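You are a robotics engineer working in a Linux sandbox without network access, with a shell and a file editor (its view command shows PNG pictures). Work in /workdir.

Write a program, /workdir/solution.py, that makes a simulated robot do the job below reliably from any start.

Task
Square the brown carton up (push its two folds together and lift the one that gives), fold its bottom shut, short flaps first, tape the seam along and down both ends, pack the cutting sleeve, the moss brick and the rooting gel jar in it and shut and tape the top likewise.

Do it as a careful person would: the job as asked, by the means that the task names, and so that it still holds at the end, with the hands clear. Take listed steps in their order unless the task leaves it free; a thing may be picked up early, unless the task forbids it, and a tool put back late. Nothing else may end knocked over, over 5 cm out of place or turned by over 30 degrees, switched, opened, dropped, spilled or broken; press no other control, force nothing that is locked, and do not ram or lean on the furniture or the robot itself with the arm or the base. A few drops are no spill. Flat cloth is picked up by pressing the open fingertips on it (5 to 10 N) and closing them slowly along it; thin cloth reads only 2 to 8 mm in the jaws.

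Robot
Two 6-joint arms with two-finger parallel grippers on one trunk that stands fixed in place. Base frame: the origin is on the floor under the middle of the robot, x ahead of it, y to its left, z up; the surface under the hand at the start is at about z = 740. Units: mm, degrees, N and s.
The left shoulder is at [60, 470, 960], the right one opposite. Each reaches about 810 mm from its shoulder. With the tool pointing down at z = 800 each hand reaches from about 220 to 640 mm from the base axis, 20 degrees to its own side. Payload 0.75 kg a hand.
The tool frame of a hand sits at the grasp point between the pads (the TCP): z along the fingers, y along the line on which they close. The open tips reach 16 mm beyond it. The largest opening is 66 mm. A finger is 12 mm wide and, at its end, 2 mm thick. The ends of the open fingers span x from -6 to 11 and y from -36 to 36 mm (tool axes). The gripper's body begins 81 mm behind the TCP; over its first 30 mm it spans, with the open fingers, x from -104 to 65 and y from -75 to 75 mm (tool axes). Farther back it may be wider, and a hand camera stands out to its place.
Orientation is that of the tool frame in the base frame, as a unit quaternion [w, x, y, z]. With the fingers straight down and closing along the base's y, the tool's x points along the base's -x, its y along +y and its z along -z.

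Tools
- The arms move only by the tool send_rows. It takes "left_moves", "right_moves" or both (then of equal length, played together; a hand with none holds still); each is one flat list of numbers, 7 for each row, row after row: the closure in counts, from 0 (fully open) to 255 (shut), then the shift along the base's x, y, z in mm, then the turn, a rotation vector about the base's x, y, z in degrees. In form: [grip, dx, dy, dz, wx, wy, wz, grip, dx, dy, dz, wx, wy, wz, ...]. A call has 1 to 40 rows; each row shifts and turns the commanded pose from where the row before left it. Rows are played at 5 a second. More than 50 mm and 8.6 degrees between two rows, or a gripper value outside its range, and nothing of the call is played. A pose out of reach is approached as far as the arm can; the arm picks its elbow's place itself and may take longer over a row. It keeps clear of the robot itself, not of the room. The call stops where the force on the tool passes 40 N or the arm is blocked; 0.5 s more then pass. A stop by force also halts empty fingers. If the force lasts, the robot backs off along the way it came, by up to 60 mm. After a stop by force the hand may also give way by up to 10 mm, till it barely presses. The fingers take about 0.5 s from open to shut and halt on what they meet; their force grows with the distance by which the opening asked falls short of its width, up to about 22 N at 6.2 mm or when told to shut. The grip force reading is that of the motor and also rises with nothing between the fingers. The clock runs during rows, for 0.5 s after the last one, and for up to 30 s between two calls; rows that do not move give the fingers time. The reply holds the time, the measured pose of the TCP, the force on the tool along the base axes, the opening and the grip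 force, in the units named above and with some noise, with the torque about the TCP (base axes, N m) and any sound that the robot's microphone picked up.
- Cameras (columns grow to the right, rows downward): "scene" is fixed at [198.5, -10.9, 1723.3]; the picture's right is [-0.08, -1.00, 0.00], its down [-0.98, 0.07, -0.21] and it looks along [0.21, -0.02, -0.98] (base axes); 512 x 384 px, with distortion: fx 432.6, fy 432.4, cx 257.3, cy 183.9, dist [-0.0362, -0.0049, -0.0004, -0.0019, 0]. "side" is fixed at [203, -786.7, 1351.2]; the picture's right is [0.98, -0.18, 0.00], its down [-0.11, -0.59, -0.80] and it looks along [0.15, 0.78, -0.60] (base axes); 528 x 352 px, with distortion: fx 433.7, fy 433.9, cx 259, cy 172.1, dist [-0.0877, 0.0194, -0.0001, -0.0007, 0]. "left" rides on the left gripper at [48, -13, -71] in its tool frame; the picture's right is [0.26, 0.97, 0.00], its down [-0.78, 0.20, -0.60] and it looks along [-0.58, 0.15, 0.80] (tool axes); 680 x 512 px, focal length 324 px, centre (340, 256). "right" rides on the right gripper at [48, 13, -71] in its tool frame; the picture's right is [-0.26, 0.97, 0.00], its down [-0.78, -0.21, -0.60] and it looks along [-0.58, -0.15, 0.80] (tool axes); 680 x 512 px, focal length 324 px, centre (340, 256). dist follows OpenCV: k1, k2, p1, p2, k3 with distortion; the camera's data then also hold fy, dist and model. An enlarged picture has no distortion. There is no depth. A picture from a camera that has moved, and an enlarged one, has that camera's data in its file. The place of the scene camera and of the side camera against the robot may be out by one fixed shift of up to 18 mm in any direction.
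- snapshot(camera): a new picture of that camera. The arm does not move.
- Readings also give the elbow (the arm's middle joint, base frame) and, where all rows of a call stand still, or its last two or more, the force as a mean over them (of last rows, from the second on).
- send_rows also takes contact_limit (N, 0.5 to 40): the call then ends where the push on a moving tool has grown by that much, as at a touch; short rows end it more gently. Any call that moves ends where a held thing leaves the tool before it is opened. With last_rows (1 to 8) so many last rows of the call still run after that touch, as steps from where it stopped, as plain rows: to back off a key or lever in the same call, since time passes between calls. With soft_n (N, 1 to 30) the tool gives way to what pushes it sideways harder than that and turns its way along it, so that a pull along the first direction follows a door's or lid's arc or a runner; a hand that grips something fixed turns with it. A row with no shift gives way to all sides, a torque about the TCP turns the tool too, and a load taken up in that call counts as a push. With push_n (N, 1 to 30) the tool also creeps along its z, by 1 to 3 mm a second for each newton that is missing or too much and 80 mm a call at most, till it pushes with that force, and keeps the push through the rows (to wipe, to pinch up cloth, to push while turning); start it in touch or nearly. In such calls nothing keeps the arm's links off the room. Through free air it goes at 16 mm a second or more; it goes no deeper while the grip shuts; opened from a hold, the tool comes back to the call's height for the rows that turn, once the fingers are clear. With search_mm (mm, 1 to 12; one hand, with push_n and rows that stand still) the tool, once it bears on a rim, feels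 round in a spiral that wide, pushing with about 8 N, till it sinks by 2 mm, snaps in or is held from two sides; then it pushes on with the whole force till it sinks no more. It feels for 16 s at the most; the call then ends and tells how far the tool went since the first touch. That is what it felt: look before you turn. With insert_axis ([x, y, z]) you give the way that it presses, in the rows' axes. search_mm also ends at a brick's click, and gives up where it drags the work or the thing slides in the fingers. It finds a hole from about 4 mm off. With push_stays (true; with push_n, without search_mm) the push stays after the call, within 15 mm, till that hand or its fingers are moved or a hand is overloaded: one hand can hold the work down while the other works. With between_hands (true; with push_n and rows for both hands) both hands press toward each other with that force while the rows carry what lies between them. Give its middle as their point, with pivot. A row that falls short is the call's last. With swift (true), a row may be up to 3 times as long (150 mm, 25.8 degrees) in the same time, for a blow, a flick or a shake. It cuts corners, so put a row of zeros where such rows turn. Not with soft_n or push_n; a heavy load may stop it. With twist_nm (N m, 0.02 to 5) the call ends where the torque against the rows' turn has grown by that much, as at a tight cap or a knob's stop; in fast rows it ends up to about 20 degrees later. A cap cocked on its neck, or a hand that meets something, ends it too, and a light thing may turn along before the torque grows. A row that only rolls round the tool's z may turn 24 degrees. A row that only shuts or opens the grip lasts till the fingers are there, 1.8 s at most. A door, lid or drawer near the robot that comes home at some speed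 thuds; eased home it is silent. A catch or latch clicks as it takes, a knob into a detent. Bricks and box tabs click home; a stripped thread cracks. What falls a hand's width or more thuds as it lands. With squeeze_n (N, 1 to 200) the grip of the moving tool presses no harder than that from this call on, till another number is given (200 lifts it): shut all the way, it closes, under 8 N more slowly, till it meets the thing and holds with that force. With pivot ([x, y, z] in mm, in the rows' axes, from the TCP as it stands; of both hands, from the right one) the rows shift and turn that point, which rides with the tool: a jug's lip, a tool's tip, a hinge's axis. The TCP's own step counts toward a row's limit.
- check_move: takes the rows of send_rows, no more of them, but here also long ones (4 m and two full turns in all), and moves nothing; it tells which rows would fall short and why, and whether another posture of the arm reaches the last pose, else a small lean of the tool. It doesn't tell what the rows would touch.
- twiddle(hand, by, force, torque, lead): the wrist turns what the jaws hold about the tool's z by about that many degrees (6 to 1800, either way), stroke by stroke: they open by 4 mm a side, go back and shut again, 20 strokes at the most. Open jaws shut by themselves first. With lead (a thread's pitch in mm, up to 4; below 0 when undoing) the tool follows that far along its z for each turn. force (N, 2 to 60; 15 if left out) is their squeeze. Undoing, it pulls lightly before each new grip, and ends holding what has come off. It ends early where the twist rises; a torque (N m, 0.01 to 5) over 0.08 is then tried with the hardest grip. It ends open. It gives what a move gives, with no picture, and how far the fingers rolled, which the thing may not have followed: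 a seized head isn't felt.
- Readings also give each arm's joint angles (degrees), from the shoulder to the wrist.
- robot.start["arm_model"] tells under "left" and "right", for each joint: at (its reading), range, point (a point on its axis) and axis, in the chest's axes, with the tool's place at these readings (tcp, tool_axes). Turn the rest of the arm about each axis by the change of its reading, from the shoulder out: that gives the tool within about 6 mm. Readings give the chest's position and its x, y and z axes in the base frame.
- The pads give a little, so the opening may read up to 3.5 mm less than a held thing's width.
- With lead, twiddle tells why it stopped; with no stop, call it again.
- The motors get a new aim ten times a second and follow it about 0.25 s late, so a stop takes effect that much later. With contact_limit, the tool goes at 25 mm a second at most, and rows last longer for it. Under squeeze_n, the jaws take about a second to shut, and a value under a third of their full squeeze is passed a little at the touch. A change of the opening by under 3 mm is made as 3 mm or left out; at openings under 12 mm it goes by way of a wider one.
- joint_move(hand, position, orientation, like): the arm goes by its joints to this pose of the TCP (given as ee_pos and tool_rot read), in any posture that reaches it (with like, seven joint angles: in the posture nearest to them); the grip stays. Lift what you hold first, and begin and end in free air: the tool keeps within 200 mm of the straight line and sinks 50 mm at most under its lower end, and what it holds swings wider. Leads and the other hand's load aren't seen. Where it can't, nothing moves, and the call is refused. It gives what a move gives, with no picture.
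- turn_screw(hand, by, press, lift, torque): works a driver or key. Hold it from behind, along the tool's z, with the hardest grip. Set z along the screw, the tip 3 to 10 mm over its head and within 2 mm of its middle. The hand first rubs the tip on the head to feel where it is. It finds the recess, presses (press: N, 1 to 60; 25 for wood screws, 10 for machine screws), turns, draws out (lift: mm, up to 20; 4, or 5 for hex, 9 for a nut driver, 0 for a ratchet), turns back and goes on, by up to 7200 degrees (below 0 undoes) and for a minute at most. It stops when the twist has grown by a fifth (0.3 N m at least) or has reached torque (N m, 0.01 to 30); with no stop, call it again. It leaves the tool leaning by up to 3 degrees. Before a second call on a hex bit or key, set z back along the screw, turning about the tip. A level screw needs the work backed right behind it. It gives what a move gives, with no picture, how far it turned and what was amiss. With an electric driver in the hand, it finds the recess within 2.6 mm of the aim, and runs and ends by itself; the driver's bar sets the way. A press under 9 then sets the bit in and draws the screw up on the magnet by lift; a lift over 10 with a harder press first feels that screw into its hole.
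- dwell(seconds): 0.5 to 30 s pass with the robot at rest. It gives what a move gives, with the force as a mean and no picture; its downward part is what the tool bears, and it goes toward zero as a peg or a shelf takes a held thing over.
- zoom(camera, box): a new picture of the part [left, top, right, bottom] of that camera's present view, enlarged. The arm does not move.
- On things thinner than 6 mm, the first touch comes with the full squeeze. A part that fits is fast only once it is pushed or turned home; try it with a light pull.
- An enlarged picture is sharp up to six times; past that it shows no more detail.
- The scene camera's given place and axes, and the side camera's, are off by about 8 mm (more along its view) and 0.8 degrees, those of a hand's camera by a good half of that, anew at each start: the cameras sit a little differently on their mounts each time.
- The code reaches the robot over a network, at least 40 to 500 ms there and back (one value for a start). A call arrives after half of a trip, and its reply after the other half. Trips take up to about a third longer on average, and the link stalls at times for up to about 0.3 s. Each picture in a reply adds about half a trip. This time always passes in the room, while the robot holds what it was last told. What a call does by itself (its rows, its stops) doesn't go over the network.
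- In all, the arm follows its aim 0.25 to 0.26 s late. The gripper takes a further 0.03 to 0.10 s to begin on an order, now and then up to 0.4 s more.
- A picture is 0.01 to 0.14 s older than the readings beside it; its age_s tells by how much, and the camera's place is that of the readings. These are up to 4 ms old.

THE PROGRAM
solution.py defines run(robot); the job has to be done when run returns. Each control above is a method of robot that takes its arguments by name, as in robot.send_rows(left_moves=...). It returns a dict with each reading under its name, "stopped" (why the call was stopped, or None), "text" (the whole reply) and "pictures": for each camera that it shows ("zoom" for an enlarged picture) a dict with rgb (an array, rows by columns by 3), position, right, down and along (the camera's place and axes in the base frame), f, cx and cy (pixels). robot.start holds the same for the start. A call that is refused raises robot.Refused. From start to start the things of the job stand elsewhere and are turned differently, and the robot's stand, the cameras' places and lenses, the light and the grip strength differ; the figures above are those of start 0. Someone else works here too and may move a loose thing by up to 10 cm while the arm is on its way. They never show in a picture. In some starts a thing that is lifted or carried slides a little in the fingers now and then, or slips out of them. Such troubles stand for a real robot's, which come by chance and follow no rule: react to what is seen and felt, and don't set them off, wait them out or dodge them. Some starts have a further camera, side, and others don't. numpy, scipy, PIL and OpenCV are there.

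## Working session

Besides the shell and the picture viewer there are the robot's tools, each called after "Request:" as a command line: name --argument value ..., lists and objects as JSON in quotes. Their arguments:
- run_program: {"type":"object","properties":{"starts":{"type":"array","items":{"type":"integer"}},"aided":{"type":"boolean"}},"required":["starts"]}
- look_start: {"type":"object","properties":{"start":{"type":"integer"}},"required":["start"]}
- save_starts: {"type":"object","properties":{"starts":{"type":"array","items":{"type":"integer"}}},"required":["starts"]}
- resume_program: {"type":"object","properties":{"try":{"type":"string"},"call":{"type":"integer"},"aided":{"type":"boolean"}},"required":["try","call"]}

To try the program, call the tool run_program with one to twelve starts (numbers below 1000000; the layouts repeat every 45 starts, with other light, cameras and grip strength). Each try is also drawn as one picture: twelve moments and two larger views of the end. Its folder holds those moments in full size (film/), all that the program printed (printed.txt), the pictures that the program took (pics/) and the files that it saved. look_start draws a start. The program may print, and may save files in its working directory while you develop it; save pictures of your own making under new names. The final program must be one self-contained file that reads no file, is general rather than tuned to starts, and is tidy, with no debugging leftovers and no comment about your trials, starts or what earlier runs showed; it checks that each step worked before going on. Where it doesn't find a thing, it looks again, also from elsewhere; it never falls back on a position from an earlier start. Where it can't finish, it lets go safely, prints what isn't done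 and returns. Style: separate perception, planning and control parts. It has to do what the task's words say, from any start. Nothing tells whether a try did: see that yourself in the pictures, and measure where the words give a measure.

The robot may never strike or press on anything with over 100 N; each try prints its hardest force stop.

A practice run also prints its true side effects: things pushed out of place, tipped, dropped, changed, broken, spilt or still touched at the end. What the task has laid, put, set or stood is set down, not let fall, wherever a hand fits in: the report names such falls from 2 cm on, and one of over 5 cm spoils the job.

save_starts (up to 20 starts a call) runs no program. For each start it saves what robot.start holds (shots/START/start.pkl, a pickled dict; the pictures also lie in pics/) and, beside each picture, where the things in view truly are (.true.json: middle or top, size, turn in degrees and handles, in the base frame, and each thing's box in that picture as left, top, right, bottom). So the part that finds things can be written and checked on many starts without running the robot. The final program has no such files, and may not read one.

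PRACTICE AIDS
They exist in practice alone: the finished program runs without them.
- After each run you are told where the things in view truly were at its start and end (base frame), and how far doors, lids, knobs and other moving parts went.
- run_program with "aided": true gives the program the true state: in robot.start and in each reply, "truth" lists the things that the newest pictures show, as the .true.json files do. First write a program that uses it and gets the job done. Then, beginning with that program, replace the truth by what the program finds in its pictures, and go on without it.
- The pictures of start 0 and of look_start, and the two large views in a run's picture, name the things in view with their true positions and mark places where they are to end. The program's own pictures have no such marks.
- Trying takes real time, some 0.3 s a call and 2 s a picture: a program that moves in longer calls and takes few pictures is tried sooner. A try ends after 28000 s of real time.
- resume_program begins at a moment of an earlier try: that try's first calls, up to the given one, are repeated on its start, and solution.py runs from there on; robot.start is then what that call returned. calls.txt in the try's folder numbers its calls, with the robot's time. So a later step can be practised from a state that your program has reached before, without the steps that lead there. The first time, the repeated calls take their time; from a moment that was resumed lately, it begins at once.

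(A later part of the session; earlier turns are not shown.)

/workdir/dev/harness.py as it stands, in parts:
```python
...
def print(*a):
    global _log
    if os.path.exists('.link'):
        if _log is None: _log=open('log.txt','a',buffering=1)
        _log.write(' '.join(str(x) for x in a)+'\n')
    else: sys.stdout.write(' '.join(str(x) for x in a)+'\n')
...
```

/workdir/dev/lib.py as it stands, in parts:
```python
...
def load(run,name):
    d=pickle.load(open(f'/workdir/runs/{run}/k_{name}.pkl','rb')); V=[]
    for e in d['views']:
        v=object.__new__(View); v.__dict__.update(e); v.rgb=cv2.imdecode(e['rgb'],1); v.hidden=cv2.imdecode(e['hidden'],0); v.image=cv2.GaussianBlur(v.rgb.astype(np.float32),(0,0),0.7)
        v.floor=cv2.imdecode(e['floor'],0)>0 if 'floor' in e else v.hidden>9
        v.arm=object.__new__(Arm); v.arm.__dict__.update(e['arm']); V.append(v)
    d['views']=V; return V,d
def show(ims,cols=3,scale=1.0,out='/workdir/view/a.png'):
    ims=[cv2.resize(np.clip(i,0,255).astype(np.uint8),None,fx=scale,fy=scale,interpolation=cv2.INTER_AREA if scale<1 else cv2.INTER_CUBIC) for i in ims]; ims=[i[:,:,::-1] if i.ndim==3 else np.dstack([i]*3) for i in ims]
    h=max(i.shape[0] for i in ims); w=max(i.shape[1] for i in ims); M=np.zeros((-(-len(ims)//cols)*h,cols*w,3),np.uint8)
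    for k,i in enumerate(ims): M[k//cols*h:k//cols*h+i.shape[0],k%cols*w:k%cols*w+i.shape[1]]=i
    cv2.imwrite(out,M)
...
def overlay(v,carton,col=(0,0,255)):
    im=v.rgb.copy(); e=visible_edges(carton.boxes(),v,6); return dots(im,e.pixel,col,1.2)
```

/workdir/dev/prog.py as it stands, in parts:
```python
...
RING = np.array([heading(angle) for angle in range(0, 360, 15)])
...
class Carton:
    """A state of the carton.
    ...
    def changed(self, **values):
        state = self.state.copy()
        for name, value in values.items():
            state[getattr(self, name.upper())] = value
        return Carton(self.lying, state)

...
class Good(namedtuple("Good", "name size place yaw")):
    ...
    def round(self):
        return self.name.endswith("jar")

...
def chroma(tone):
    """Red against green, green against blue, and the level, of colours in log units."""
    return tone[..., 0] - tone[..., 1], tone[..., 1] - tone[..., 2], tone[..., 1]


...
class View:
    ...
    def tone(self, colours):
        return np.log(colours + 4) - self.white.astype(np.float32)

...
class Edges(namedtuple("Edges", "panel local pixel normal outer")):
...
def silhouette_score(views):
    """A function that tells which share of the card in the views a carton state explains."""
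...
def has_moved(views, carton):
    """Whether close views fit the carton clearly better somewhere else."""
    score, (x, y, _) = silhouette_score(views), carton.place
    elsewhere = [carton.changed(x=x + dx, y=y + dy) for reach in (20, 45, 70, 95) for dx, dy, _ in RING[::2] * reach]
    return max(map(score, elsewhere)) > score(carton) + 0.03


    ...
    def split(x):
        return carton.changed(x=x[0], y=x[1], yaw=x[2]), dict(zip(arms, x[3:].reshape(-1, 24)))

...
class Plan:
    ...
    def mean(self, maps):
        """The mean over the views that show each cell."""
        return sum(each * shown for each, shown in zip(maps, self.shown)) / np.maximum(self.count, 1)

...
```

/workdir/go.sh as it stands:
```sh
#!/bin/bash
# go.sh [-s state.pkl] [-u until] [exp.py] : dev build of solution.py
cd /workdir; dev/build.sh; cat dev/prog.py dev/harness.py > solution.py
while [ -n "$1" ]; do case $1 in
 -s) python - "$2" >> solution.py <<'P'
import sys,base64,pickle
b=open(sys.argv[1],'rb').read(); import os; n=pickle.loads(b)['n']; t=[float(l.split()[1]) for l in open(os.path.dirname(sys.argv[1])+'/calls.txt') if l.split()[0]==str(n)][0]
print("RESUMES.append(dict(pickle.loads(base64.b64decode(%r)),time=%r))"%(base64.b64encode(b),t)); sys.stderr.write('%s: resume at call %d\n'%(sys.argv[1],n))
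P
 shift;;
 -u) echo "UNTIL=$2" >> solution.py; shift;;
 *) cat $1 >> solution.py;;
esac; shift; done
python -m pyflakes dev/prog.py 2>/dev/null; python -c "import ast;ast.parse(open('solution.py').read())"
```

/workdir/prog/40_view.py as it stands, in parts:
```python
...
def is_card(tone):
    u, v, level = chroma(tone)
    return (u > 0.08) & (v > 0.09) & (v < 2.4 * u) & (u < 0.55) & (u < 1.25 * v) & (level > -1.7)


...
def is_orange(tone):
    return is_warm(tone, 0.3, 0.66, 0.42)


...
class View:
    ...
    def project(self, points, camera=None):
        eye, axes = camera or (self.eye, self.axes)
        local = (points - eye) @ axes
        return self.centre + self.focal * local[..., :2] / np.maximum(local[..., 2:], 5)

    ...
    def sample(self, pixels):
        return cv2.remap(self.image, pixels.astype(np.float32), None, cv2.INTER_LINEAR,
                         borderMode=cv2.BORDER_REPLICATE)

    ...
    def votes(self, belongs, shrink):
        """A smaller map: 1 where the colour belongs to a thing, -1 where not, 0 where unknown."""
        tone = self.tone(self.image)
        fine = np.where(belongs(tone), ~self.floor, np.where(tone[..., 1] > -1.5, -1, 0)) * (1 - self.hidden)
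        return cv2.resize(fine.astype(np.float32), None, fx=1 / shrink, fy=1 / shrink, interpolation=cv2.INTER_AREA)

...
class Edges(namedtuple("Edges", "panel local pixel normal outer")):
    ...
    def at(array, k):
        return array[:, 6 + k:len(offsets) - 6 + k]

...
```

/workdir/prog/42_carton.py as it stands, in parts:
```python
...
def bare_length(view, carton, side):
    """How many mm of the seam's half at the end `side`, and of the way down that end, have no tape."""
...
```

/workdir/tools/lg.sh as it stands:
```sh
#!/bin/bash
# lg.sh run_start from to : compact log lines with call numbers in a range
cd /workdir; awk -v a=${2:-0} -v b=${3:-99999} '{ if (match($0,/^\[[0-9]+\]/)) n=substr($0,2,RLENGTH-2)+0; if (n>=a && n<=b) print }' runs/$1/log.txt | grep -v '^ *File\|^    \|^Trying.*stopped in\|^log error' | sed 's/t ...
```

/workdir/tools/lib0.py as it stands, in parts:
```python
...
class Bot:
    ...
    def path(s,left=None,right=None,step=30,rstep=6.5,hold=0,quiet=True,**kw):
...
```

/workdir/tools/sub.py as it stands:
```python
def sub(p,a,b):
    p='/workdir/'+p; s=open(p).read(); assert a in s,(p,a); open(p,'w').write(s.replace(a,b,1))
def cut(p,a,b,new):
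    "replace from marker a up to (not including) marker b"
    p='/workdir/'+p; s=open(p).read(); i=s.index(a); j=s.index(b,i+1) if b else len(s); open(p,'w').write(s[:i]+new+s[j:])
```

```bash
cd /workdir && tools/lg.sh 090_start33 263 1100 175 | sed 's/\. / /g; s/\.\]/]/g' | grep -v '> turn [0-9]\|> fetch\|> return\|> tape_half' | cut -c1-150
```

```text
[263] EST 0 [374 -27.6 867.5 -90 83.9] [ 0.8 0.6 -0.2 -0.9] 0.7
## fold the bottom shut call 263 t 498 robot t 498.4
[263] > fold_flaps 87.0
[263] > fold_short_flaps 87.0 2
[277] EST 0 [375.4 -30.7 867.1 88.7 87.9] [ -0.8 101.5 -0.9 99.2] 0.6
[290] EST 0 [370 -13.1 866.7 44.2 92.2] [-0.4 91.9 -4 93.6] 0.76
[303] EST 0 [370.7 -15.7 868.2 -0.3 89.3] [ 3 91.2 -0.7 94.1] 0.69
[316] EST 0 [372.7 -14.2 866.4 -0.4 89.5] [53.5 91.2 53.5 94.1] 0.72
## tape the bottom call 316 t 664 robot t 650.1
[326] EST 0 [369.8 -38.7 867.3 135.5 87.4] [54.5 94.1 52.9 91.2] 0.74
[339] EST 0 [371.4 -37.7 866 90.1 89.8] [53.6 94 52.3 91.2] 0.8
[342] gun [ 372.4 -552.8 769 ] -11.8 0.94 err [ 3.4 -0.3 0 ]
[364] held [ 6.1 -1.5 18.7] [ 50.8 -33.5 231 ] 0.86 true [ 8 0.7 15.7] [ 48.8 -34.2 228.4]
[368] held [ 8.6 -1.5 20.4] [ 51.8 -33.5 233 ] 0.93 true [ 9 -0.4 20.5] [ 51.2 -37.9 232.5]
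[374] held [ 8.1 -1.5 25.4] [ 51.3 -33.5 238 ] 0.87 true [ 9.6 -0.8 20.1] [ 50.6 -37.4 232.4]
[391] EST 0 [370.9 -38.4 867 89.6 89.8] [89 94 89.2 91.2] 0.67
[393] bare 0
[406] EST 0 [370.9 -42.2 868.2 134.6 90.1] [90.2 94 92.1 91.2] 0.69
[419] EST 0 [372.9 -38.4 866.6 188.3 89.8] [87.5 94 88.2 91.2] 0.59
[432] EST 0 [369.1 -42.3 866.2 225.4 89.8] [89.9 94 89.9 91.2] 0.67
[445] EST 0 [372.3 -39.8 867.7 269.1 89.7] [90.1 94 90.6 91.2] 0.6
[447] bare 135
[449] bare 135
[455] gun [ 388.4 -556.3 769 ] -11.8 0.95 err [2.4 1.1 0 ]
[459] gun [ 389.6 -556.8 769 ] -13.5 0.84 err [ 3.6 -1.9 0 ]
[464] gun [ 388.2 -557.4 769 ] -12.5 0.94 err [ 2.2 -1 0 ]
[484] held [ 6.6 -1.5 18 ] [ 50.3 -33.5 230.5] 0.86 true [ 7 0.4 14.5] [ 49.3 -35.7 226.7]
[490] held [ 8.5 -1.5 17.5] [ 49.8 -33.5 230.5] 0.93 true [ 7.9 0.3 14.5] [ 48.7 -35.2 227 ]
[496] held [ 7.6 -1.5 18.6] [ 49.3 -33.5 231.5] 0.88 true [ 8.6 -0.3 14.2] [ 47.6 -34.9 227.3]
[513] EST 0 [376.6 -41 866.5 89 89.7] [88.6 91.2 88.2 94 ] 0.62
[515] bare 0
## turn the carton over call 515 t 1257 robot t 1125.3
[515] > roll
[528] EST 0 [373.4 -15 866.7 89.5 89.9] [90.1 91.2 90.2 94 ] 0.69
[542] EST 1 [373 -14.5 743.3 -90 90 ] [90.7 90.7 87.1 89.5] 0.63 babof=90 batf=1 carton[372, -18, 742] y-90 t0 sleeve[563, 254, 759] y-90 t0 fbof=90 l
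[542] > roll
[556] EST 0 [373 -15.6 792.4 87.9 90.4] [-1 -1.5 1.8 1.1] 0.75
## pack the goods call 556 t 1374 robot t 1233.2
[556] > stow cutting sleeve
[568] EST 0 [373 31.2 792.8 89.7 90.4] [-0.3 -1.2 1.9 1.3] 0.77
[574] sleeve [564 256 740] 90.0 0.6 err [ 0.2 -1.8] -0.2 z 759.0 tilt 0
[593] EST 0 [372.2 31.9 791.7 90.1 90.2] [ 0.2 -1.2 1.4 1.1] 0.76
[597] sleeve [374.2 26.9 744.5] 0.0 0.59 err [-1.3 -1.4] 0.8 z 763.0 tilt 0
[597] > stow moss brick
[603] brick [474.5 247 740 ] 0.0 0.84 err [-1.3 -0.6] -0.2 z 756.0 tilt 0
[622] EST 0 [373 31.8 791.9 90.2 90.3] [-0.4 -1.3 1.5 0.9] 0.66
[626] brick [400.5 31.9 782.5] 0.0 0.59 err [-1 0.5] -0.2 z 798.0 tilt 0
[626] > stow rooting gel jar
[631] jar [383.5 250 740 ] 0.0 0.74 err [-0.3 -0.3] 8.8 z 760.0 tilt 0
[646] jar [468 217.5 740 ] 0.0 0.79 err [-1.9 -1 ] 6.8 z 760.0 tilt 0
[651] jar [470 217.5 740 ] 0.0 0.75 err [ 0.1 -1 ] 6.8 z 760.0 tilt 0
[668] EST 0 [372.5 31.2 792.8 90.1 90.5] [ 0.6 -0.6 1.5 0.3] 0.73
[672] jar [328.5 31.5 782.5] 0.0 0.78 err [ 0.1 -0.6] 89.8 z 802.0 tilt 0
## fold the top shut call 672 t 1600 robot t 1458.3
[672] > fold_flaps 87.0
[672] > fold_short_flaps 87.0 2
[684] EST 0 [370.6 -14.4 792.7 90 90.4] [ 0.4 -0 1.5 0.9] 0.75
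[699] EST 0 [374.6 -14.2 791 89.8 90.5] [ 0.1 92.9 0.7 92.1] 0.68
[711] EST 0 [369.5 -10.6 793.1 44.9 90.2] [ 1.7 93.2 -2.3 93.6] 0.73
[724] EST 0 [372.2 -15 792.5 -2 90.3] [ 2.8 92.5 -0.8 93.8] 0.75
[739] EST 0 [376.2 -13.3 792 -1.9 91.5] [53.8 92.5 53.7 93.8] 0.69
## tape the top call 739 t 1829 robot t 1638.3
[752] EST 0 [371 -36.4 793 135.6 90.7] [54.1 93.8 53.5 92.5] 0.76
[765] EST 0 [369.8 -38.1 792 90 90.4] [54.2 93.8 54.4 92.5] 0.62
[769] gun [ 373.4 -550.8 769 ] -11.8 0.95 err [1.4 0.7 0 ]
[787] held [ 5.5 -1.5 17.3] [ 45.8 -33.5 230.5] 0.87 true [ 5.2 0.1 15.8] [ 43.2 -32.9 229.3]
[791] held [ 5.5 -1.5 19.3] [ 45.8 -33.5 232.5] 0.94 true [ 6 0.3 17.7] [ 45.9 -34.4 230.6]
[797] held [ 5 -1.5 19.4] [ 45.8 -33.5 232.5] 0.9 true [ 6.3 0.4 16.4] [ 46.1 -32.6 229.6]
[814] EST 0 [369.6 -28 793.3 89.4 90.3] [90.1 93.8 90.7 92.5] 0.6
[816] bare 0
[829] EST 0 [370.1 -41.3 792.6 134.9 91.1] [88.8 93.8 90.4 92.5] 0.64
[842] EST 0 [375.9 -40 791.4 187.3 90.2] [89.2 93.8 86.8 92.5] 0.64
[855] EST 0 [370.7 -41.2 793.4 225.3 90.4] [90.8 93.8 91.2 92.5] 0.68
[868] EST 0 [375.6 -39.9 793.2 270.1 90.4] [90 93.8 91.5 92.5] 0.55
[870] bare 105
[872] bare 105
[877] gun [ 376.4 -555.3 769 ] -11.5 0.94 err [ 1.4 -0.5 0 ]
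[883] STOPPED stopped in row 6 (right hand): the held thing left the tool; the commanded pose is now the measured one
[883] > recover
[892] EST 0 [374.8 -40.1 793.5 90.2 90.3] [89.2 92.5 90 93.8] 0.59
[894] bare 105
[896] bare 105
[901] gun [ 379.9 -555.3 769 ] -11.5 0.94 err [ 3.9 -0.5 0 ]
[923] held [ 6.7 -1.5 15.8] [ 54.3 -33.5 227.5] 0.85 true [ 8.2 -0 13.4] [ 53.2 -32.8 225.6]
[929] held [ 7.6 -1.5 16.7] [ 52.3 -33.5 229 ] 0.94 true [ 8.3 0.3 12.7] [ 52.9 -34.4 224.7]
[933] held [ 8.6 -1.5 16.4] [ 52.3 -33.5 229 ] 0.9 true [ 8.1 0.3 12.4] [ 52.6 -34.5 224.3]
[951] EST 0 [376.1 -28.6 793.5 90.5 90.4] [91.5 92.5 89.5 93.8] 0.47
[956] EST 0 [373.8 -27.6 794.8 90.3 90.4] [91.4 92.5 91.6 93.8] 0.6
[958] bare 21
[960] bare 21
[964] gun [ 373.9 -558.3 769 ] -11.5 0.94 err [ 3.9 -1.5 0 ]
[982] held [ 4.6 -1.5 16 ] [ 48.3 -33.5 228.5] 0.88 true [ 5.9 0.8 13.9] [ 48.9 -33.2 226.3]
[987] held [ 6.1 -1.5 12.7] [ 48.3 -33.5 225.5] 0.96 true [ 7.6 0.6 14.9] [ 49.4 -35.9 227.1]
[993] held [ 8.5 -1.5 16.2] [ 48.3 -33.5 229.5] 0.91 true [ 7.2 1 13.3] [ 47.6 -35.2 225.8]
[1010] EST 0 [375.8 -16.1 792.2 90.2 90.3] [89.9 92.5 88.7 93.8] 0.52
[1012] bare 0
## ALL DONE call 1014 t 2725
```

```bash
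cd /workdir && cat > tools/sum.py <<'E'
import sys,re,glob,os
n=sys.argv[1] if len(sys.argv)>1 else sorted(os.listdir('/workdir/runs'))[-1].split('_')[0]
for d in sorted(glob.glob(f'/workdir/runs/{n}_*')):
    L=open(d+'/log.txt').read().splitlines(); o=[]; cnt={}
    for l in L:
        m=re.match(r'\[(\d+)\] (.*)',l); c,t=(m.group(1),m.group(2)) if m else ('',l)
        if t.startswith('> '):
            k=t.split()[1]; cnt[k]=cnt.get(k,0)+1
        elif t.startswith('STOPPED'): o.append(f'{c}:STOP '+re.sub(r'stopped in |the force on the tool passed its limit at|\(the readings.*|; the commanded.*','',t[8:])[:60])
        elif t.startswith('OFF'): o.append(f'{c}:'+re.sub(r'\.| +(?= )','',t))
        elif t.startswith(('thud','MOVED')): o.append(c+':'+t)
        elif t.startswith('bare') and 0<float(t.split()[1])<60: o.append(c+':'+t)
        elif t.startswith('EST'):
            s=float(re.search(r'\] (\d\.\d+)',t).group(1))
            if s<0.53: o.append(f'{c}:share {s}')
            if 'ERR' in t: o.append(c+':'+re.sub(r' +',' ',t[t.index('ERR'):]))
        elif t.startswith(('sleeve','brick','jar','gun','held')):
            s=[float(x) for x in re.findall(r' (0\.\d\d?|1\.0)(?: err| true|$)',t)]
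            if s and s[0]<0.45: o.append(f'{c}:{t.split()[0]} {s[0]}')
        elif t.startswith(('Trying','Getting','log error')) and 'stopped in' not in t or 'GiveUp' in t or 'Error' in t or 'Setback' in t or 'ALL DONE' in t: o.append(t[:110])
    base=dict(put_aside=3,slide_flat=1,open_up=1,stand_up=1,fold_flaps=2,fold_short_flaps=2,tape_half=4,roll=2,stow=3,turn=19,recover=0)
    print(os.path.basename(d),{k:v for k,v in cnt.items() if k in base and v>base[k]},'; '.join(o))
E
python tools/sum.py 090 | cut -c1-900
```

```text
090_start10 {} 222:STOP row 29 (right hand): the held thing left the tool; 611:STOP row 29 (right hand): the held thing left the tool; 632:ERR [-0.9 0.5 3.8 0.1 0. ] [ 1.7 3.3 -0.4 2.4]; 841:bare 3; ## ALL DONE call 843 t 2462
090_start21 {'open_up': 4, 'slide_flat': 2, 'recover': 5, 'stand_up': 5} 240:STOP row 8 (left hand):  40 N ; Trying to stand the carton up: no free way for the right arm.; Trying to stand the carton up: no free way for the right arm.; Trying to stand the carton up: no free way for the right arm.; Trying to stand the carton up: no free way for the right arm.;     raise GiveUp(f"could not {what}"); <run_path>.GiveUp: could not stand the carton up
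090_start28 {'put_aside': 4, 'recover': 4, 'turn': 23} Trying to put the cutting sleeve aside: the left arm's joints do not allow [608. 159. 773.].; 273:MOVED; Trying to turn the carton: the carton is not where it was.; 642:STOP row 29 (right hand): the held thing left the tool; 670:MOVED; Trying to turn the carton: the carton is not where it was.; 723:MOVED; Trying to turn the carton: the carton is not where it was.; ## ALL DONE call 903 t 2467
090_start33 {'stand_up': 3, 'tape_half': 6, 'recover': 1} 883:STOP row 6 (right hand): the held thing left the tool; 951:share 0.47; 958:bare 21; 960:bare 21; 1010:share 0.52; ## ALL DONE call 1014 t 2725
090_start4 {'slide_flat': 7}     raise GiveUp(f"could not {what}"); <run_path>.GiveUp: could not slide the flat carton within reach
090_start7 {'slide_flat': 7}     raise GiveUp(f"could not {what}"); <run_path>.GiveUp: could not slide the flat carton within reach
```

```bash
cd /workdir && for r in "88 130" "255 285" "655 682" "710 735"; do tools/lg.sh 090_start28 $r 120; echo; done; cat prog/42_carton.py
```

```text
[89] gun [ 408.5 -554.4 769. ] -5.5 0.86
gauge [4.6 3. 0. ] 0.7
## make room for the carton call 89 t 198 robot t 205.0
[89] > put_aside cutting sleeve
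[94] sleeve [608. 152. 740.] 93.5 0.57 err [ 1.2 -0.6] -0.2 z 759.0 tilt 0
Trying to put the cutting sleeve aside: the left arm's joints do not allow [608. 159. 773.].
[98] > recover
[107] EST 1 [466.7 -88.2 744.3 -63.3 2.2] [ 0. 0. -0. 0.5] 0.97
[107] > put_aside cutting sleeve
[110] sleeve [607.5 152. 740. ] 93.5 0.55 err [ 0.7 -0.6] -0.2 z 759.0 tilt 0
[127] sleeve [560.5 250. 740. ] 1.0 0.57 err [ 1.8 -0. ] 0.3 z 759.0 tilt 0
[127] > put_aside moss brick

[266] EST 0 [383.1 -13.8 866.3 44.6 92.2] [-2.2 93.5 -0.6 93.5] 0.69
[266] > turn 0
[273] MOVED
Trying to turn the carton: the carton is not where it was.
[273] > recover
[282] EST 0 [382.5 -13. 867.9 44.5 92.1] [-1.8 94.5 -0.5 95.2] 0.72
[282] > turn 0

[663] EST 0 [380.3 -10.5 794.2 46.3 89.7] [-1.5 98.1 0.9 98. ] 0.7
[663] > turn 0
[670] MOVED
Trying to turn the carton: the carton is not where it was.
[670] > recover
[679] EST 0 [380.7 -9.8 793.7 46.1 89.8] [-0.9 97.2 0.2 97.5] 0.7
[679] > turn 0

[716] EST 0 [382.8 -37.4 791.5 134.9 89.6] [54. 96. 53.7 97.3] 0.79
[716] > turn 90
[723] MOVED
Trying to turn the carton: the carton is not where it was.
[723] > recover
[732] EST 0 [382.9 -37.3 793.1 134.9 89.7] [54.5 96. 54. 97.3] 0.81
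[732] > turn 90

# ======================================================================================
# Perception: the carton, and the arms' errors against it
# ======================================================================================

def silhouette_score(views):
    """A function that tells which share of the card in the views a carton state explains."""
    votes = [view.votes(is_card, 4) for view in views]
    total = sum(np.maximum(vote, 0).sum() for vote in votes) + 1

    def score(carton):
        panels = carton.boxes().corners()
        return sum(view.tally(vote, panels) for view, vote in zip(views, votes)) / total

    return score


def search_carton(views, guess, reach, yaws):
    """The best place for a carton shaped like `guess`, within `reach` of it and turned by `yaws`."""
    score = silhouette_score(views)

    def placed(x):
        return guess.changed(x=x[0], y=x[1], yaw=x[2])

    shifts = np.arange(-(reach // 50), reach // 50 + 1) * 50
    trials = [vec(*guess.place[:2], guess.yaw) + step for step in itertools.product(shifts, shifts, yaws)]
    trials.sort(key=lambda x: -score(placed(x)))
    peaks = [climb(lambda x: score(placed(x)), x, (20, 20, 10)) for x in trials[:3]]
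    best, _ = max(peaks, key=lambda peak: peak[1])
    steps = np.r_[6, 6, 0, 3, 0, 0, 8 * (guess.lying and guess.shear > 10), [0] * 8]
    state, _ = climb(lambda state: score(Carton(guess.lying, state)), placed(best).state, steps, 3)
    return Carton(guess.lying, state)


def edge_support(views, boxes):
    """For each panel, how clearly the views show edges where it has them: from 0 to 1."""
    total, count = np.zeros((2, len(boxes.half)))
    for view in views:
        edges = visible_edges(boxes, view, 12)
        if len(edges.panel):
            strength = contrast(profiles(view, edges, np.arange(-3, 3.1, 0.5))[0])[:, 3:-3].max(1)
            np.add.at(total, edges.panel, strength ** 2 / (strength ** 2 + 0.04 ** 2))
            np.add.at(count, edges.panel, 1)
    return total / (count + 6)


def scan_flaps(views, carton, pair, angles):
    """The carton with a pair of its upper flaps each at the angle that the views bear out best."""
    upper, supports = carton.upper.copy(), []
    for angle in angles:
        upper[pair::2] = angle
        supports.append(edge_support(views, carton.changed(upper=upper).boxes())[1::3][pair::2])
    doubt = 0.001 * np.abs(np.reshape(angles, (-1, 1)) - carton.upper[pair::2])
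    upper[pair::2] = np.array(angles)[(supports - doubt).argmax(0)]
    return carton.changed(upper=upper)


def refine_carton(views, carton, reaches):
    """The nearest state whose edges lie on the views', and the share of them that the views bear out."""
    loose = 0.1 if carton.upper[::2].max() > 30 else 6
    spread = np.r_[10, 10, 1.5, 5, 0.5, 0.5, 6, [2, 2, 2, 2] if carton.lying else [6, loose, 6, loose], [1] * 4]
    state, shares = fit_to_edges(views, lambda state: (Carton(carton.lying, state).boxes(), [None] * len(views)),
                                 carton.state, spread, reaches)
    return Carton(carton.lying, state), shares.mean()


def fit_carton(views, guess):
    """The state of the carton near a guess at it, and the share of its edges that the views bear out."""
    carton, _ = refine_carton(views, guess, (12, 6, 4))
    if not carton.lying:
        carton = scan_flaps(views, carton.changed(upper=guess.upper), 0, range(-12, 91, 3))
        if carton.upper[::2].max() < 30:
            carton = scan_flaps(views, carton, 1, range(0, 112, 3))
    return refine_carton(views, carton, (3, 2.5))


def locate_carton(views, guesses):
    """The best fit for any of the guesses, the first of which is the likeliest, and its share of the edges."""

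    def candidates():
        yield search_carton(views, guesses[0], 50, (-20, 0, 20))
        yield guesses[0]
        for guess in guesses:
            yield search_carton(views, guess, 150, range(-60, 61, 20) if guess.lying else range(-80, 91, 20))

    fits = []
    for candidate in candidates():
        fits.append(fit_carton(views, candidate))
        if fits[-1][1] > 0.62:
            break
    return max(fits, key=lambda fit: fit[1])


def has_moved(views, carton):
    """Whether close views fit the carton clearly better somewhere else."""
    score, (x, y, _) = silhouette_score(views), carton.place
    elsewhere = [carton.changed(x=x + dx, y=y + dy) for reach in (20, 45, 70, 95) for dx, dy, _ in RING[::2] * reach]
    return max(map(score, elsewhere)) > score(carton) + 0.03


def bare_length(view, carton, side):
    """How many mm of the seam's half at the end `side`, and of the way down that end, have no tape."""
    top, end = Carton.RIM + Carton.CARD / 2, Carton.LONG / 2 + Carton.CARD
    line = [(side * x, top) for x in np.arange(1, end - 6, 3)] + [(side * end, top - z) for z in np.arange(6, 54, 3)]
    pixels = view.project(np.array([[carton.at(x, y, z) for y in (-46, -38, -15, -8, 8, 15, 38, 46)] for x, z in line]))
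    u, v, _ = chroma(view.tone(view.sample(pixels)))
    redness = u + 0.3 * v
    excess = np.minimum(redness[:, 2:4].mean(1), redness[:, 4:6].mean(1)) - redness[:, [0, 1, 6, 7]].mean(1)
    return 3 * np.count_nonzero(excess < 0.07)


def calibrate(views, carton):
    """Fit both arms' errors and the flat carton's place to the views; tells how well each agrees."""
    arms = {view.arm.hand: view.arm for view in views}

    def split(x):
        return carton.changed(x=x[0], y=x[1], yaw=x[2]), dict(zip(arms, x[3:].reshape(-1, 24)))

    def scene(x):
        flat, errors = split(x)
        return flat.boxes(), [view.arm.camera(view.q, errors[view.arm.hand]) for view in views]

    x = np.concatenate([[*carton.place[:2], carton.yaw], *(arm.errors for arm in arms.values())])
    prior = np.r_[x[:3], np.zeros(len(x) - 3)]
    spread = np.concatenate([[40, 40, 8], *(Arm.ERROR_SPREAD for _ in arms)])
    x, shares = fit_to_edges(views, scene, x, spread, (50, 35, 20, 10, 5, 3, 2.5), prior)
    carton, errors = split(x)
    for hand, arm in arms.items():
        arm.errors = errors[hand]
    return carton, shares
```

```bash
cd /workdir/dev && python - <<'E'
from lib import *
V,d=load('090_start28','h273'); c=Carton(*d['guess'])
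ims=[overlay(v,c) for v in V]+[128+127*cv2.resize(np.clip(v.votes(is_card,4),-1,1).astype(np.float32),(680,512),interpolation=cv2.INTER_NEAREST) for v in V]
show(ims,2,0.7)
s=silhouette_score(V); x,y,_=c.place
print(s(c),sorted([(round(s(c.changed(x=x+dx,y=y+dy)),3),round(dx),round(dy)) for reach in (20,45,70,95) for dx,dy,_ in RING[::2]*reach])[-4:])
import glob
for f in sorted(glob.glob('../runs/090_start*/k_h*.pkl')):
    V,d=load(f.split('/')[2],f.split('k_')[1][:-4]); c=Carton(*d['guess']); s=silhouette_score(V); x,y,_=c.place
    m=max(s(c.changed(x=x+dx,y=y+dy)) for reach in (20,45,70,95) for dx,dy,_ in RING[::2]*reach)-s(c)
    if m>0.0: print(f[8:],round(s(c),2),round(m,3))
E
cat ../prog/40_view.py | sed -n 1,130p
```

```text
0.8689163 [(np.float32(0.886), 0, -20), (np.float32(0.888), -35, -61), (np.float32(0.897), -10, -17), (np.float32(0.936), -23, -39)]
090_start28/k_h260.pkl 0.95 0.001
090_start28/k_h273.pkl 0.87 0.067
090_start28/k_h323.pkl 0.92 0.0
090_start28/k_h352.pkl 0.89 0.015
090_start28/k_h404.pkl 0.85 0.008
090_start28/k_h429.pkl 0.61 0.012
090_start28/k_h455.pkl 0.88 0.007
090_start28/k_h524.pkl 0.77 0.027
090_start28/k_h657.pkl 0.86 0.002
090_start28/k_h670.pkl 0.79 0.099
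090_start28/k_h723.pkl 0.59 0.043
090_start28/k_h814.pkl 0.75 0.01
090_start28/k_h839.pkl 0.28 0.015
090_start28/k_h864.pkl 0.88 0.014
090_start33/k_h202.pkl 0.49 0.001
090_start33/k_h224.pkl 0.48 0.009
090_start33/k_h297.pkl 0.93 0.018
090_start33/k_h357.pkl 0.89 0.002
090_start33/k_h413.pkl 0.92 0.005
090_start33/k_h478.pkl 0.55 0.018
090_start33/k_h549.pkl 0.79 0.009
090_start33/k_h718.pkl 0.89 0.027
090_start33/k_h759.pkl 0.79 0.018
090_start33/k_h836.pkl 0.9 0.013
# ======================================================================================
# Perception: pictures, and how a model is compared with them
# ======================================================================================

FINGER = np.array([(x, y, 17.5) for x in (-2.5, 9.5) for y in (-0.7, 2)]
                  + [(x, y, -56) for x in (-37, 27.5) for y in (8, 26)])


def table_white(rgb):
    """The log colour of the table top, which is the commonest light grey in a picture."""
    tone = np.log(cv2.blur(rgb, (5, 5))[::4, ::4].reshape(-1, 3) + 4.0)
    u, v, level = chroma(tone)
    grey = (level > np.log(70)) & (np.abs(u) < 0.2) & (np.abs(v) < 0.2) & (u + v < 0.3)
    if grey.sum() < 200:
        return np.full(3, np.nan)
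    counts, us, vs = np.histogram2d(u[grey], v[grey], bins=40, range=[[-0.2, 0.2]] * 2)
    i, j = np.unravel_index(cv2.GaussianBlur(counts, (0, 0), 1.2).argmax(), counts.shape)
    return np.median(tone[grey & (np.hypot(u - us[i] - 0.005, v - vs[j] - 0.005) < 0.03)], axis=0)


def chroma(tone):
    """Red against green, green against blue, and the level, of colours in log units."""
    return tone[..., 0] - tone[..., 1], tone[..., 1] - tone[..., 2], tone[..., 1]


def is_card(tone):
    u, v, level = chroma(tone)
    return (u > 0.08) & (v > 0.09) & (v < 2.4 * u) & (u < 0.55) & (u < 1.25 * v) & (level > -1.7)


def is_warm(tone, low, high, saturation):
    """Whether a colour's hue lies in a range that runs from 0 for red to 1 for yellow."""
    green, blue = np.exp(tone[..., 1] - tone[..., 0]), np.exp(tone[..., 2] - tone[..., 0])
    return (1 - blue > saturation) & (green - blue > low * (1 - blue)) & (green - blue < high * (1 - blue))


def is_red(tone):
    return is_warm(tone, -0.2, 0.3, 0.33)


def is_orange(tone):
    return is_warm(tone, 0.3, 0.66, 0.42)


def is_gun(tone):
    return is_red(tone) | is_orange(tone)


def is_yellow(tone):
    return is_warm(tone, 0.57, 0.95, 0.17)


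def is_green(tone):
    u, v, _ = chroma(tone)
    return (u < -0.06) & (v > 0.2)


def is_grey(tone):
    u, v, level = chroma(tone)
    return (np.hypot(u, v) < 0.13) & (level > -1.2)


class View:
    """One picture of a hand's camera, with the camera's true place."""

    def __init__(self, picture, arm, q, opening, other_arm):
        self.rgb, self.arm, self.q = picture["rgb"], arm, q
        self.focal, self.centre = picture["f"], vec(picture["cx"], picture["cy"]) - 0.5
        self.size = vec(*self.rgb.shape[1::-1])
        self.image = cv2.GaussianBlur(self.rgb.astype(np.float32), (0, 0), 0.7)
        self.white = table_white(self.rgb)
        self.eye, self.axes = arm.camera(q)
        self.hidden = np.zeros(self.rgb.shape[:2], np.uint8)
        p, R = arm.pose(q)
        bodies = [p + ((FINGER + (0, opening / 2, 0)) * (1, side, 1)) @ R.T for side in (-1, 1)]
        bodies += [centre + 1.2 * radius * RING @ frame(centre - self.eye, self.axes[:, 0]).T
                   for centre, radius in zip(*other_arm) if self.depth(centre) > 2 * radius]
        self.hide(bodies)
        self.floor = np.zeros(self.hidden.shape, bool)

    def mark_floor(self, bounds):
        """Note where the picture looks past the table's edges, since the floor may have any colour."""
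        rays = self.ray(np.dstack(np.meshgrid(*map(np.arange, self.size))))
        points = self.eye + rays * (TABLE - self.eye[2]) / np.minimum(rays[..., 2:], -1e-6)
        self.floor = (rays[..., 2] < -0.2) & (np.min([bound.room(points) for bound in bounds], axis=0) < 8)

    def hide(self, bodies):
        """Leave out what some convex bodies, each given by points, cover."""
        for body in bodies:
            cv2.fillConvexPoly(self.hidden, cv2.convexHull(self.project(body).round().astype(np.int32)), 1)

    def depth(self, points):
        return (points - self.eye) @ self.axes[:, 2]

    def project(self, points, camera=None):
        eye, axes = camera or (self.eye, self.axes)
        local = (points - eye) @ axes
        return self.centre + self.focal * local[..., :2] / np.maximum(local[..., 2:], 5)

    def ray(self, pixels):
        flat = (pixels - self.centre) / self.focal
        return np.concatenate([flat, np.ones_like(flat[..., :1])], axis=-1) @ self.axes.T

    def sample(self, pixels):
        return cv2.remap(self.image, pixels.astype(np.float32), None, cv2.INTER_LINEAR,
                         borderMode=cv2.BORDER_REPLICATE)

    def tone(self, colours):
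        return np.log(colours + 4) - self.white.astype(np.float32)

    def shows(self, pixels):
        """Whether these pixels lie in the picture and show something else than the robot."""
        inside = ((pixels > 1) & (pixels < self.size - 2)).all(axis=-1)
        column, row = np.moveaxis(np.where(inside[..., None], pixels + 0.5, 0).astype(int), -1, 0)
        return inside & (self.hidden[row, column] == 0)

    def votes(self, belongs, shrink):
        """A smaller map: 1 where the colour belongs to a thing, -1 where not, 0 where unknown."""
        tone = self.tone(self.image)
        fine = np.where(belongs(tone), ~self.floor, np.where(tone[..., 1] > -1.5, -1, 0)) * (1 - self.hidden)
        return cv2.resize(fine.astype(np.float32), None, fx=1 / shrink, fy=1 / shrink, interpolation=cv2.INTER_AREA)

    def tally(self, votes, bodies):
        """The sum of the votes that some convex bodies, each given by points, cover."""
        mask = np.zeros(votes.shape, np.uint8)
        for body in bodies:
            polygon = ((self.project(body) + 0.5) * votes.shape[1] / self.size[0] - 0.5) * 16
            cv2.fillConvexPoly(mask, cv2.convexHull(polygon.astype(np.int32)), 1, shift=4)
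        return float(np.vdot(votes, mask))
```

View /workdir/view/a.png

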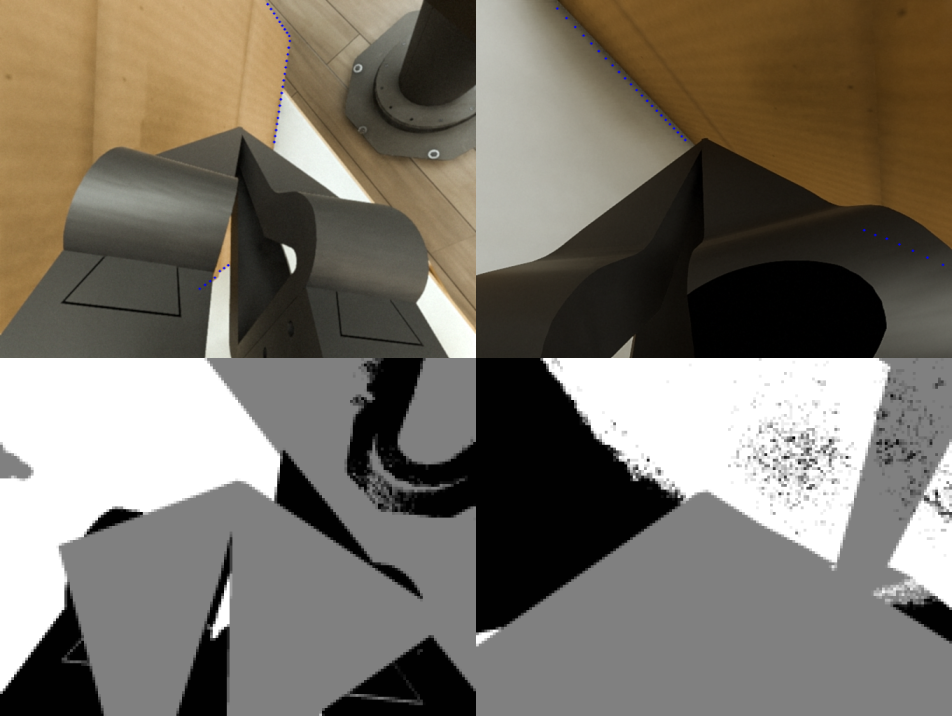

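```bash
cd /workdir && PYTHONPATH=tools python - <<'E'
from sub import *
sub('prog/40_view.py','''        self.hidden = np.zeros(self.rgb.shape[:2], np.uint8)
        p, R''','''        self.hidden = np.zeros(self.rgb.shape[:2], np.uint8)
        self.hidden[int(205 + 5 * opening):] = 1  # the fingers' carriages come into view as they shut
        p, R''')
E
./go.sh; cd dev; python - <<'E'
from lib import *
import glob
det=[]
for f in sorted(glob.glob('../runs/090_start*/k_h*.pkl')):
    V,d=load(f.split('/')[2],f.split('k_')[1][:-4]); c=Carton(*d['guess'])
    shut=[v.hidden[230:260,300:380].mean()>0.7 for v in V]
    for v,sh in zip(V,shut):
        if sh: v.hidden[205:]=1
    s=silhouette_score(V); x,y,_=c.place
    m=max(s(c.changed(x=x+dx,y=y+dy)) for reach in (20,45,70,95) for dx,dy,_ in RING[::2]*reach)-s(c)
    if m>0.012: print(f[8:],round(s(c),2),round(m,3),shut)
    if 'start28' in f: det.append([has_moved(V,c.changed(x=x+dx,y=y+dy)) for dx,dy,_ in RING[1::6]*70])
print(np.mean(det), np.mean(det,1))
E
```

```text
090_start28/k_h273.pkl 0.96 0.014 [np.True_, np.True_]
090_start28/k_h352.pkl 0.89 0.015 [np.False_]
090_start28/k_h404.pkl 0.91 0.015 [np.True_, np.True_]
090_start28/k_h524.pkl 0.75 0.093 [np.True_, np.True_]
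090_start28/k_h670.pkl 0.86 0.048 [np.True_, np.True_]
090_start28/k_h723.pkl 0.65 0.035 [np.True_, np.True_]
090_start28/k_h814.pkl 0.83 0.016 [np.True_, np.True_]
090_start28/k_h839.pkl 0.36 0.02 [np.True_, np.True_]
090_start28/k_h864.pkl 0.88 0.014 [np.False_]
090_start33/k_h478.pkl 0.55 0.018 [np.False_]
090_start33/k_h535.pkl 0.12 0.044 [np.True_, np.True_]
090_start33/k_h549.pkl 0.75 0.076 [np.True_, np.True_]
090_start33/k_h718.pkl 0.92 0.031 [np.True_, np.True_]
090_start33/k_h759.pkl 0.84 0.024 [np.True_, np.True_]
0.9921875 [1.  1.  1.  1.  1.  1.  1.  1.  1.  1.  1.  1.  1.  1.  1.  1.  1.  1.  1.  1.  1.  1.  1.  1.  1.  0.8 1.  1.  1.  1.  1.  1. ]
```

```bash
cd /workdir/dev && python - <<'E'
from lib import *
ims=[];vs=[]
for run,n in (('090_start28','h524'),('090_start33','h549'),('090_start28','h839')):
    V,d=load(run,n); c=Carton(*d['guess'])
    for v in V: v.hidden[205:]=1
    ims+=[overlay(v,c)[:260] for v in V]+[128+127*cv2.resize(np.clip(v.votes(is_card,4),-1,1).astype(np.float32),(680,512),interpolation=cv2.INTER_NEAREST)[:260] for v in V]
    for v in V:
        t=v.tone(v.image[40:200:50,100:600:150]); u,w,l=chroma(t); print(n,np.round(u,2).ravel()[:8].tolist(),np.round(w,2).ravel()[:8].tolist(),np.round(l,1).ravel()[:8].tolist())
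show(ims,4,0.5)
E
```

```text
h524 [0.36000001430511475, 0.3400000035762787, 0.5199999809265137, 0.12999999523162842, 0.30000001192092896, 0.3199999928474426, 0.49000000953674316, 0.07999999821186066] [0.6700000166893005, 0.6299999952316284, 3.059999942779541, 0.20000000298023224, 0.6299999952316284, 0.6299999952316284, 2.359999895095825, 0.3100000023841858] [-0.699999988079071, -0.699999988079071, -0.800000011920929, -2.4000000953674316, -0.699999988079071, -0.6000000238418579, -0.699999988079071, -2.299999952316284]
h524 [0.14000000059604645, 0.5, 0.2800000011920929, 0.2800000011920929, 0.10000000149011612, 0.1899999976158142, 0.4399999976158142, 0.28999999165534973] [0.1899999976158142, 2.3299999237060547, 0.5299999713897705, 0.5199999809265137, 0.20000000298023224, 0.17000000178813934, 1.1100000143051147, 0.550000011920929] [-1.899999976158142, -0.6000000238418579, -0.4000000059604645, -0.4000000059604645, -1.7999999523162842, -0.20000000298023224, -0.5, -0.5]
h549 [0.3199999928474426, 0.3199999928474426, 0.5099999904632568, 0.33000001311302185, 0.3100000023841858, 0.3199999928474426, 0.49000000953674316, 0.009999999776482582] [0.5600000023841858, 0.5699999928474426, 2.319999933242798, 0.18000000715255737, 0.550000011920929, 0.5600000023841858, 1.6799999475479126, 0.009999999776482582] [-0.5, -0.5, -0.6000000238418579, -2.9000000953674316, -0.5, -0.5, -0.6000000238418579, -0.0]
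h549 [0.25, 0.009999999776482582, 0.33000001311302185, 0.3400000035762787, 0.0, -0.009999999776482582, 0.47999998927116394, 0.3100000023841858] [0.1599999964237213, 0.009999999776482582, 0.6399999856948853, 0.6100000143051147, 0.0, -0.009999999776482582, 1.4500000476837158, 0.5699999928474426] [-2.4000000953674316, -0.0, -0.8999999761581421, -0.800000011920929, -0.0, 0.0, -0.8999999761581421, -0.8999999761581421]
h839 [0.3400000035762787, 0.3499999940395355, 0.36000001430511475, 0.009999999776482582, 0.3400000035762787, 0.47999998927116394, 0.07999999821186066, 0.009999999776482582] [0.5799999833106995, 0.8399999737739563, 0.8600000143051147, 0.009999999776482582, 0.5299999713897705, 1.3899999856948853, 0.2199999988079071, 0.019999999552965164] [-0.30000001192092896, -1.100000023841858, -1.2000000476837158, -0.10000000149011612, -0.30000001192092896, -1.100000023841858, -1.0, -0.10000000149011612]
h839 [0.09000000357627869, 0.09000000357627869, 0.18000000715255737, 0.10000000149011612, 0.11999999731779099, 0.14000000059604645, 0.18000000715255737, 0.10000000149011612] [0.1599999964237213, 0.10999999940395355, 0.25999999046325684, 0.10000000149011612, 0.20000000298023224, 0.18000000715255737, 0.27000001072883606, 0.10000000149011612] [-1.600000023841858, -0.10000000149011612, -0.10000000149011612, 0.10000000149011612, -1.899999976158142, -0.30000001192092896, -0.10000000149011612, 0.10000000149011612]
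```

View /workdir/view/a.png

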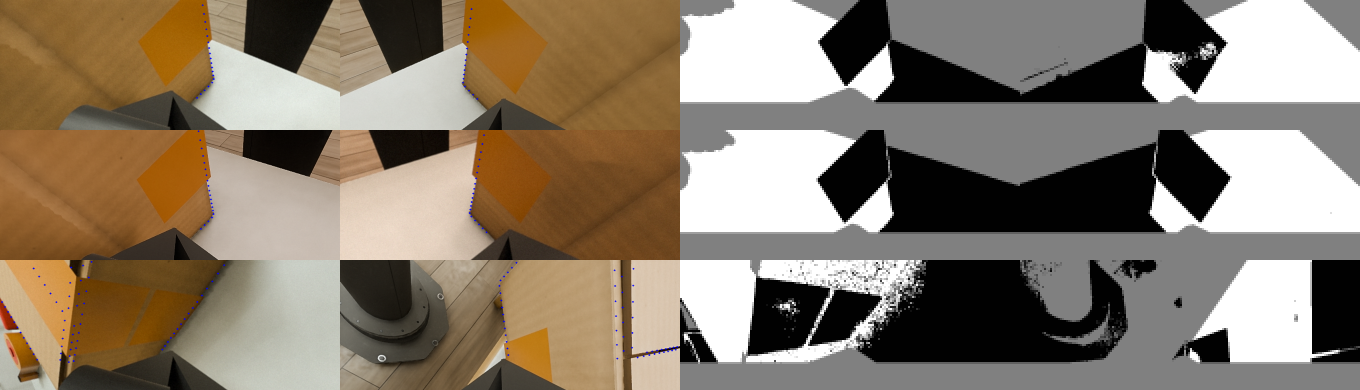

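```bash
cd /workdir && PYTHONPATH=tools python - <<'E'
from sub import *
sub('prog/42_carton.py','view.votes(is_card, 4)','view.votes(is_carton, 4)')
sub('prog/40_view.py','''def is_gun(tone):''','''def is_carton(tone):
    """Card, or the tape on it."""
    return is_card(tone) | is_orange(tone)


def is_gun(tone):''')
E
grep -n is_card prog/*.py; ./go.sh; cd dev; cat > t_bare.py <<'E'
from lib import *
import glob
n=sys.argv[1]; ims=[]
for f in sorted(glob.glob(f'../runs/{n}_start*/k_b*.pkl'),key=lambda f:(f.split('/')[2],int(f.split('k_b')[1][:-4]))):
    V,d=load(f.split('/')[2],f.split('k_')[1][:-4]); c=Carton(*d['carton']); v=V[0]; s=d['side']; b=bare_length(v,c,s)
    if b>60 or (len(sys.argv)>2 and b==0): continue
    top,end=Carton.RIM+1.75,113.5; t=np.arange(-40,end+75,1.0); y=np.arange(-40,41,1.0)
    P=np.array([[c.at(s*min(a,end),yy,top-max(0,a-end)) for yy in y] for a in t]); im=np.ascontiguousarray(v.sample(v.project(P))).clip(0,255).astype(np.uint8)
    im=cv2.resize(im,None,fx=1.3,fy=1.3); cv2.putText(im,f.split('/')[2][9:]+' '+f.split('k_b')[1][:-4]+f' {b}',(2,12),0,0.4,(0,0,255),1); ims.append(im)
show(ims,12)
E
python t_bare.py 090
```

```text
prog/40_view.py:26:def is_card(tone):
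prog/40_view.py:47:    return is_card(tone) | is_orange(tone)
prog/40_view.py:197:    card = is_card(tone) & shown
prog/40_view.py:229:    return edges.chosen(peak.any(1) & shown.all(1) & is_card(tone[i, j - 5]) & (tone[:, -1, 1] > -1.9), offset)
```

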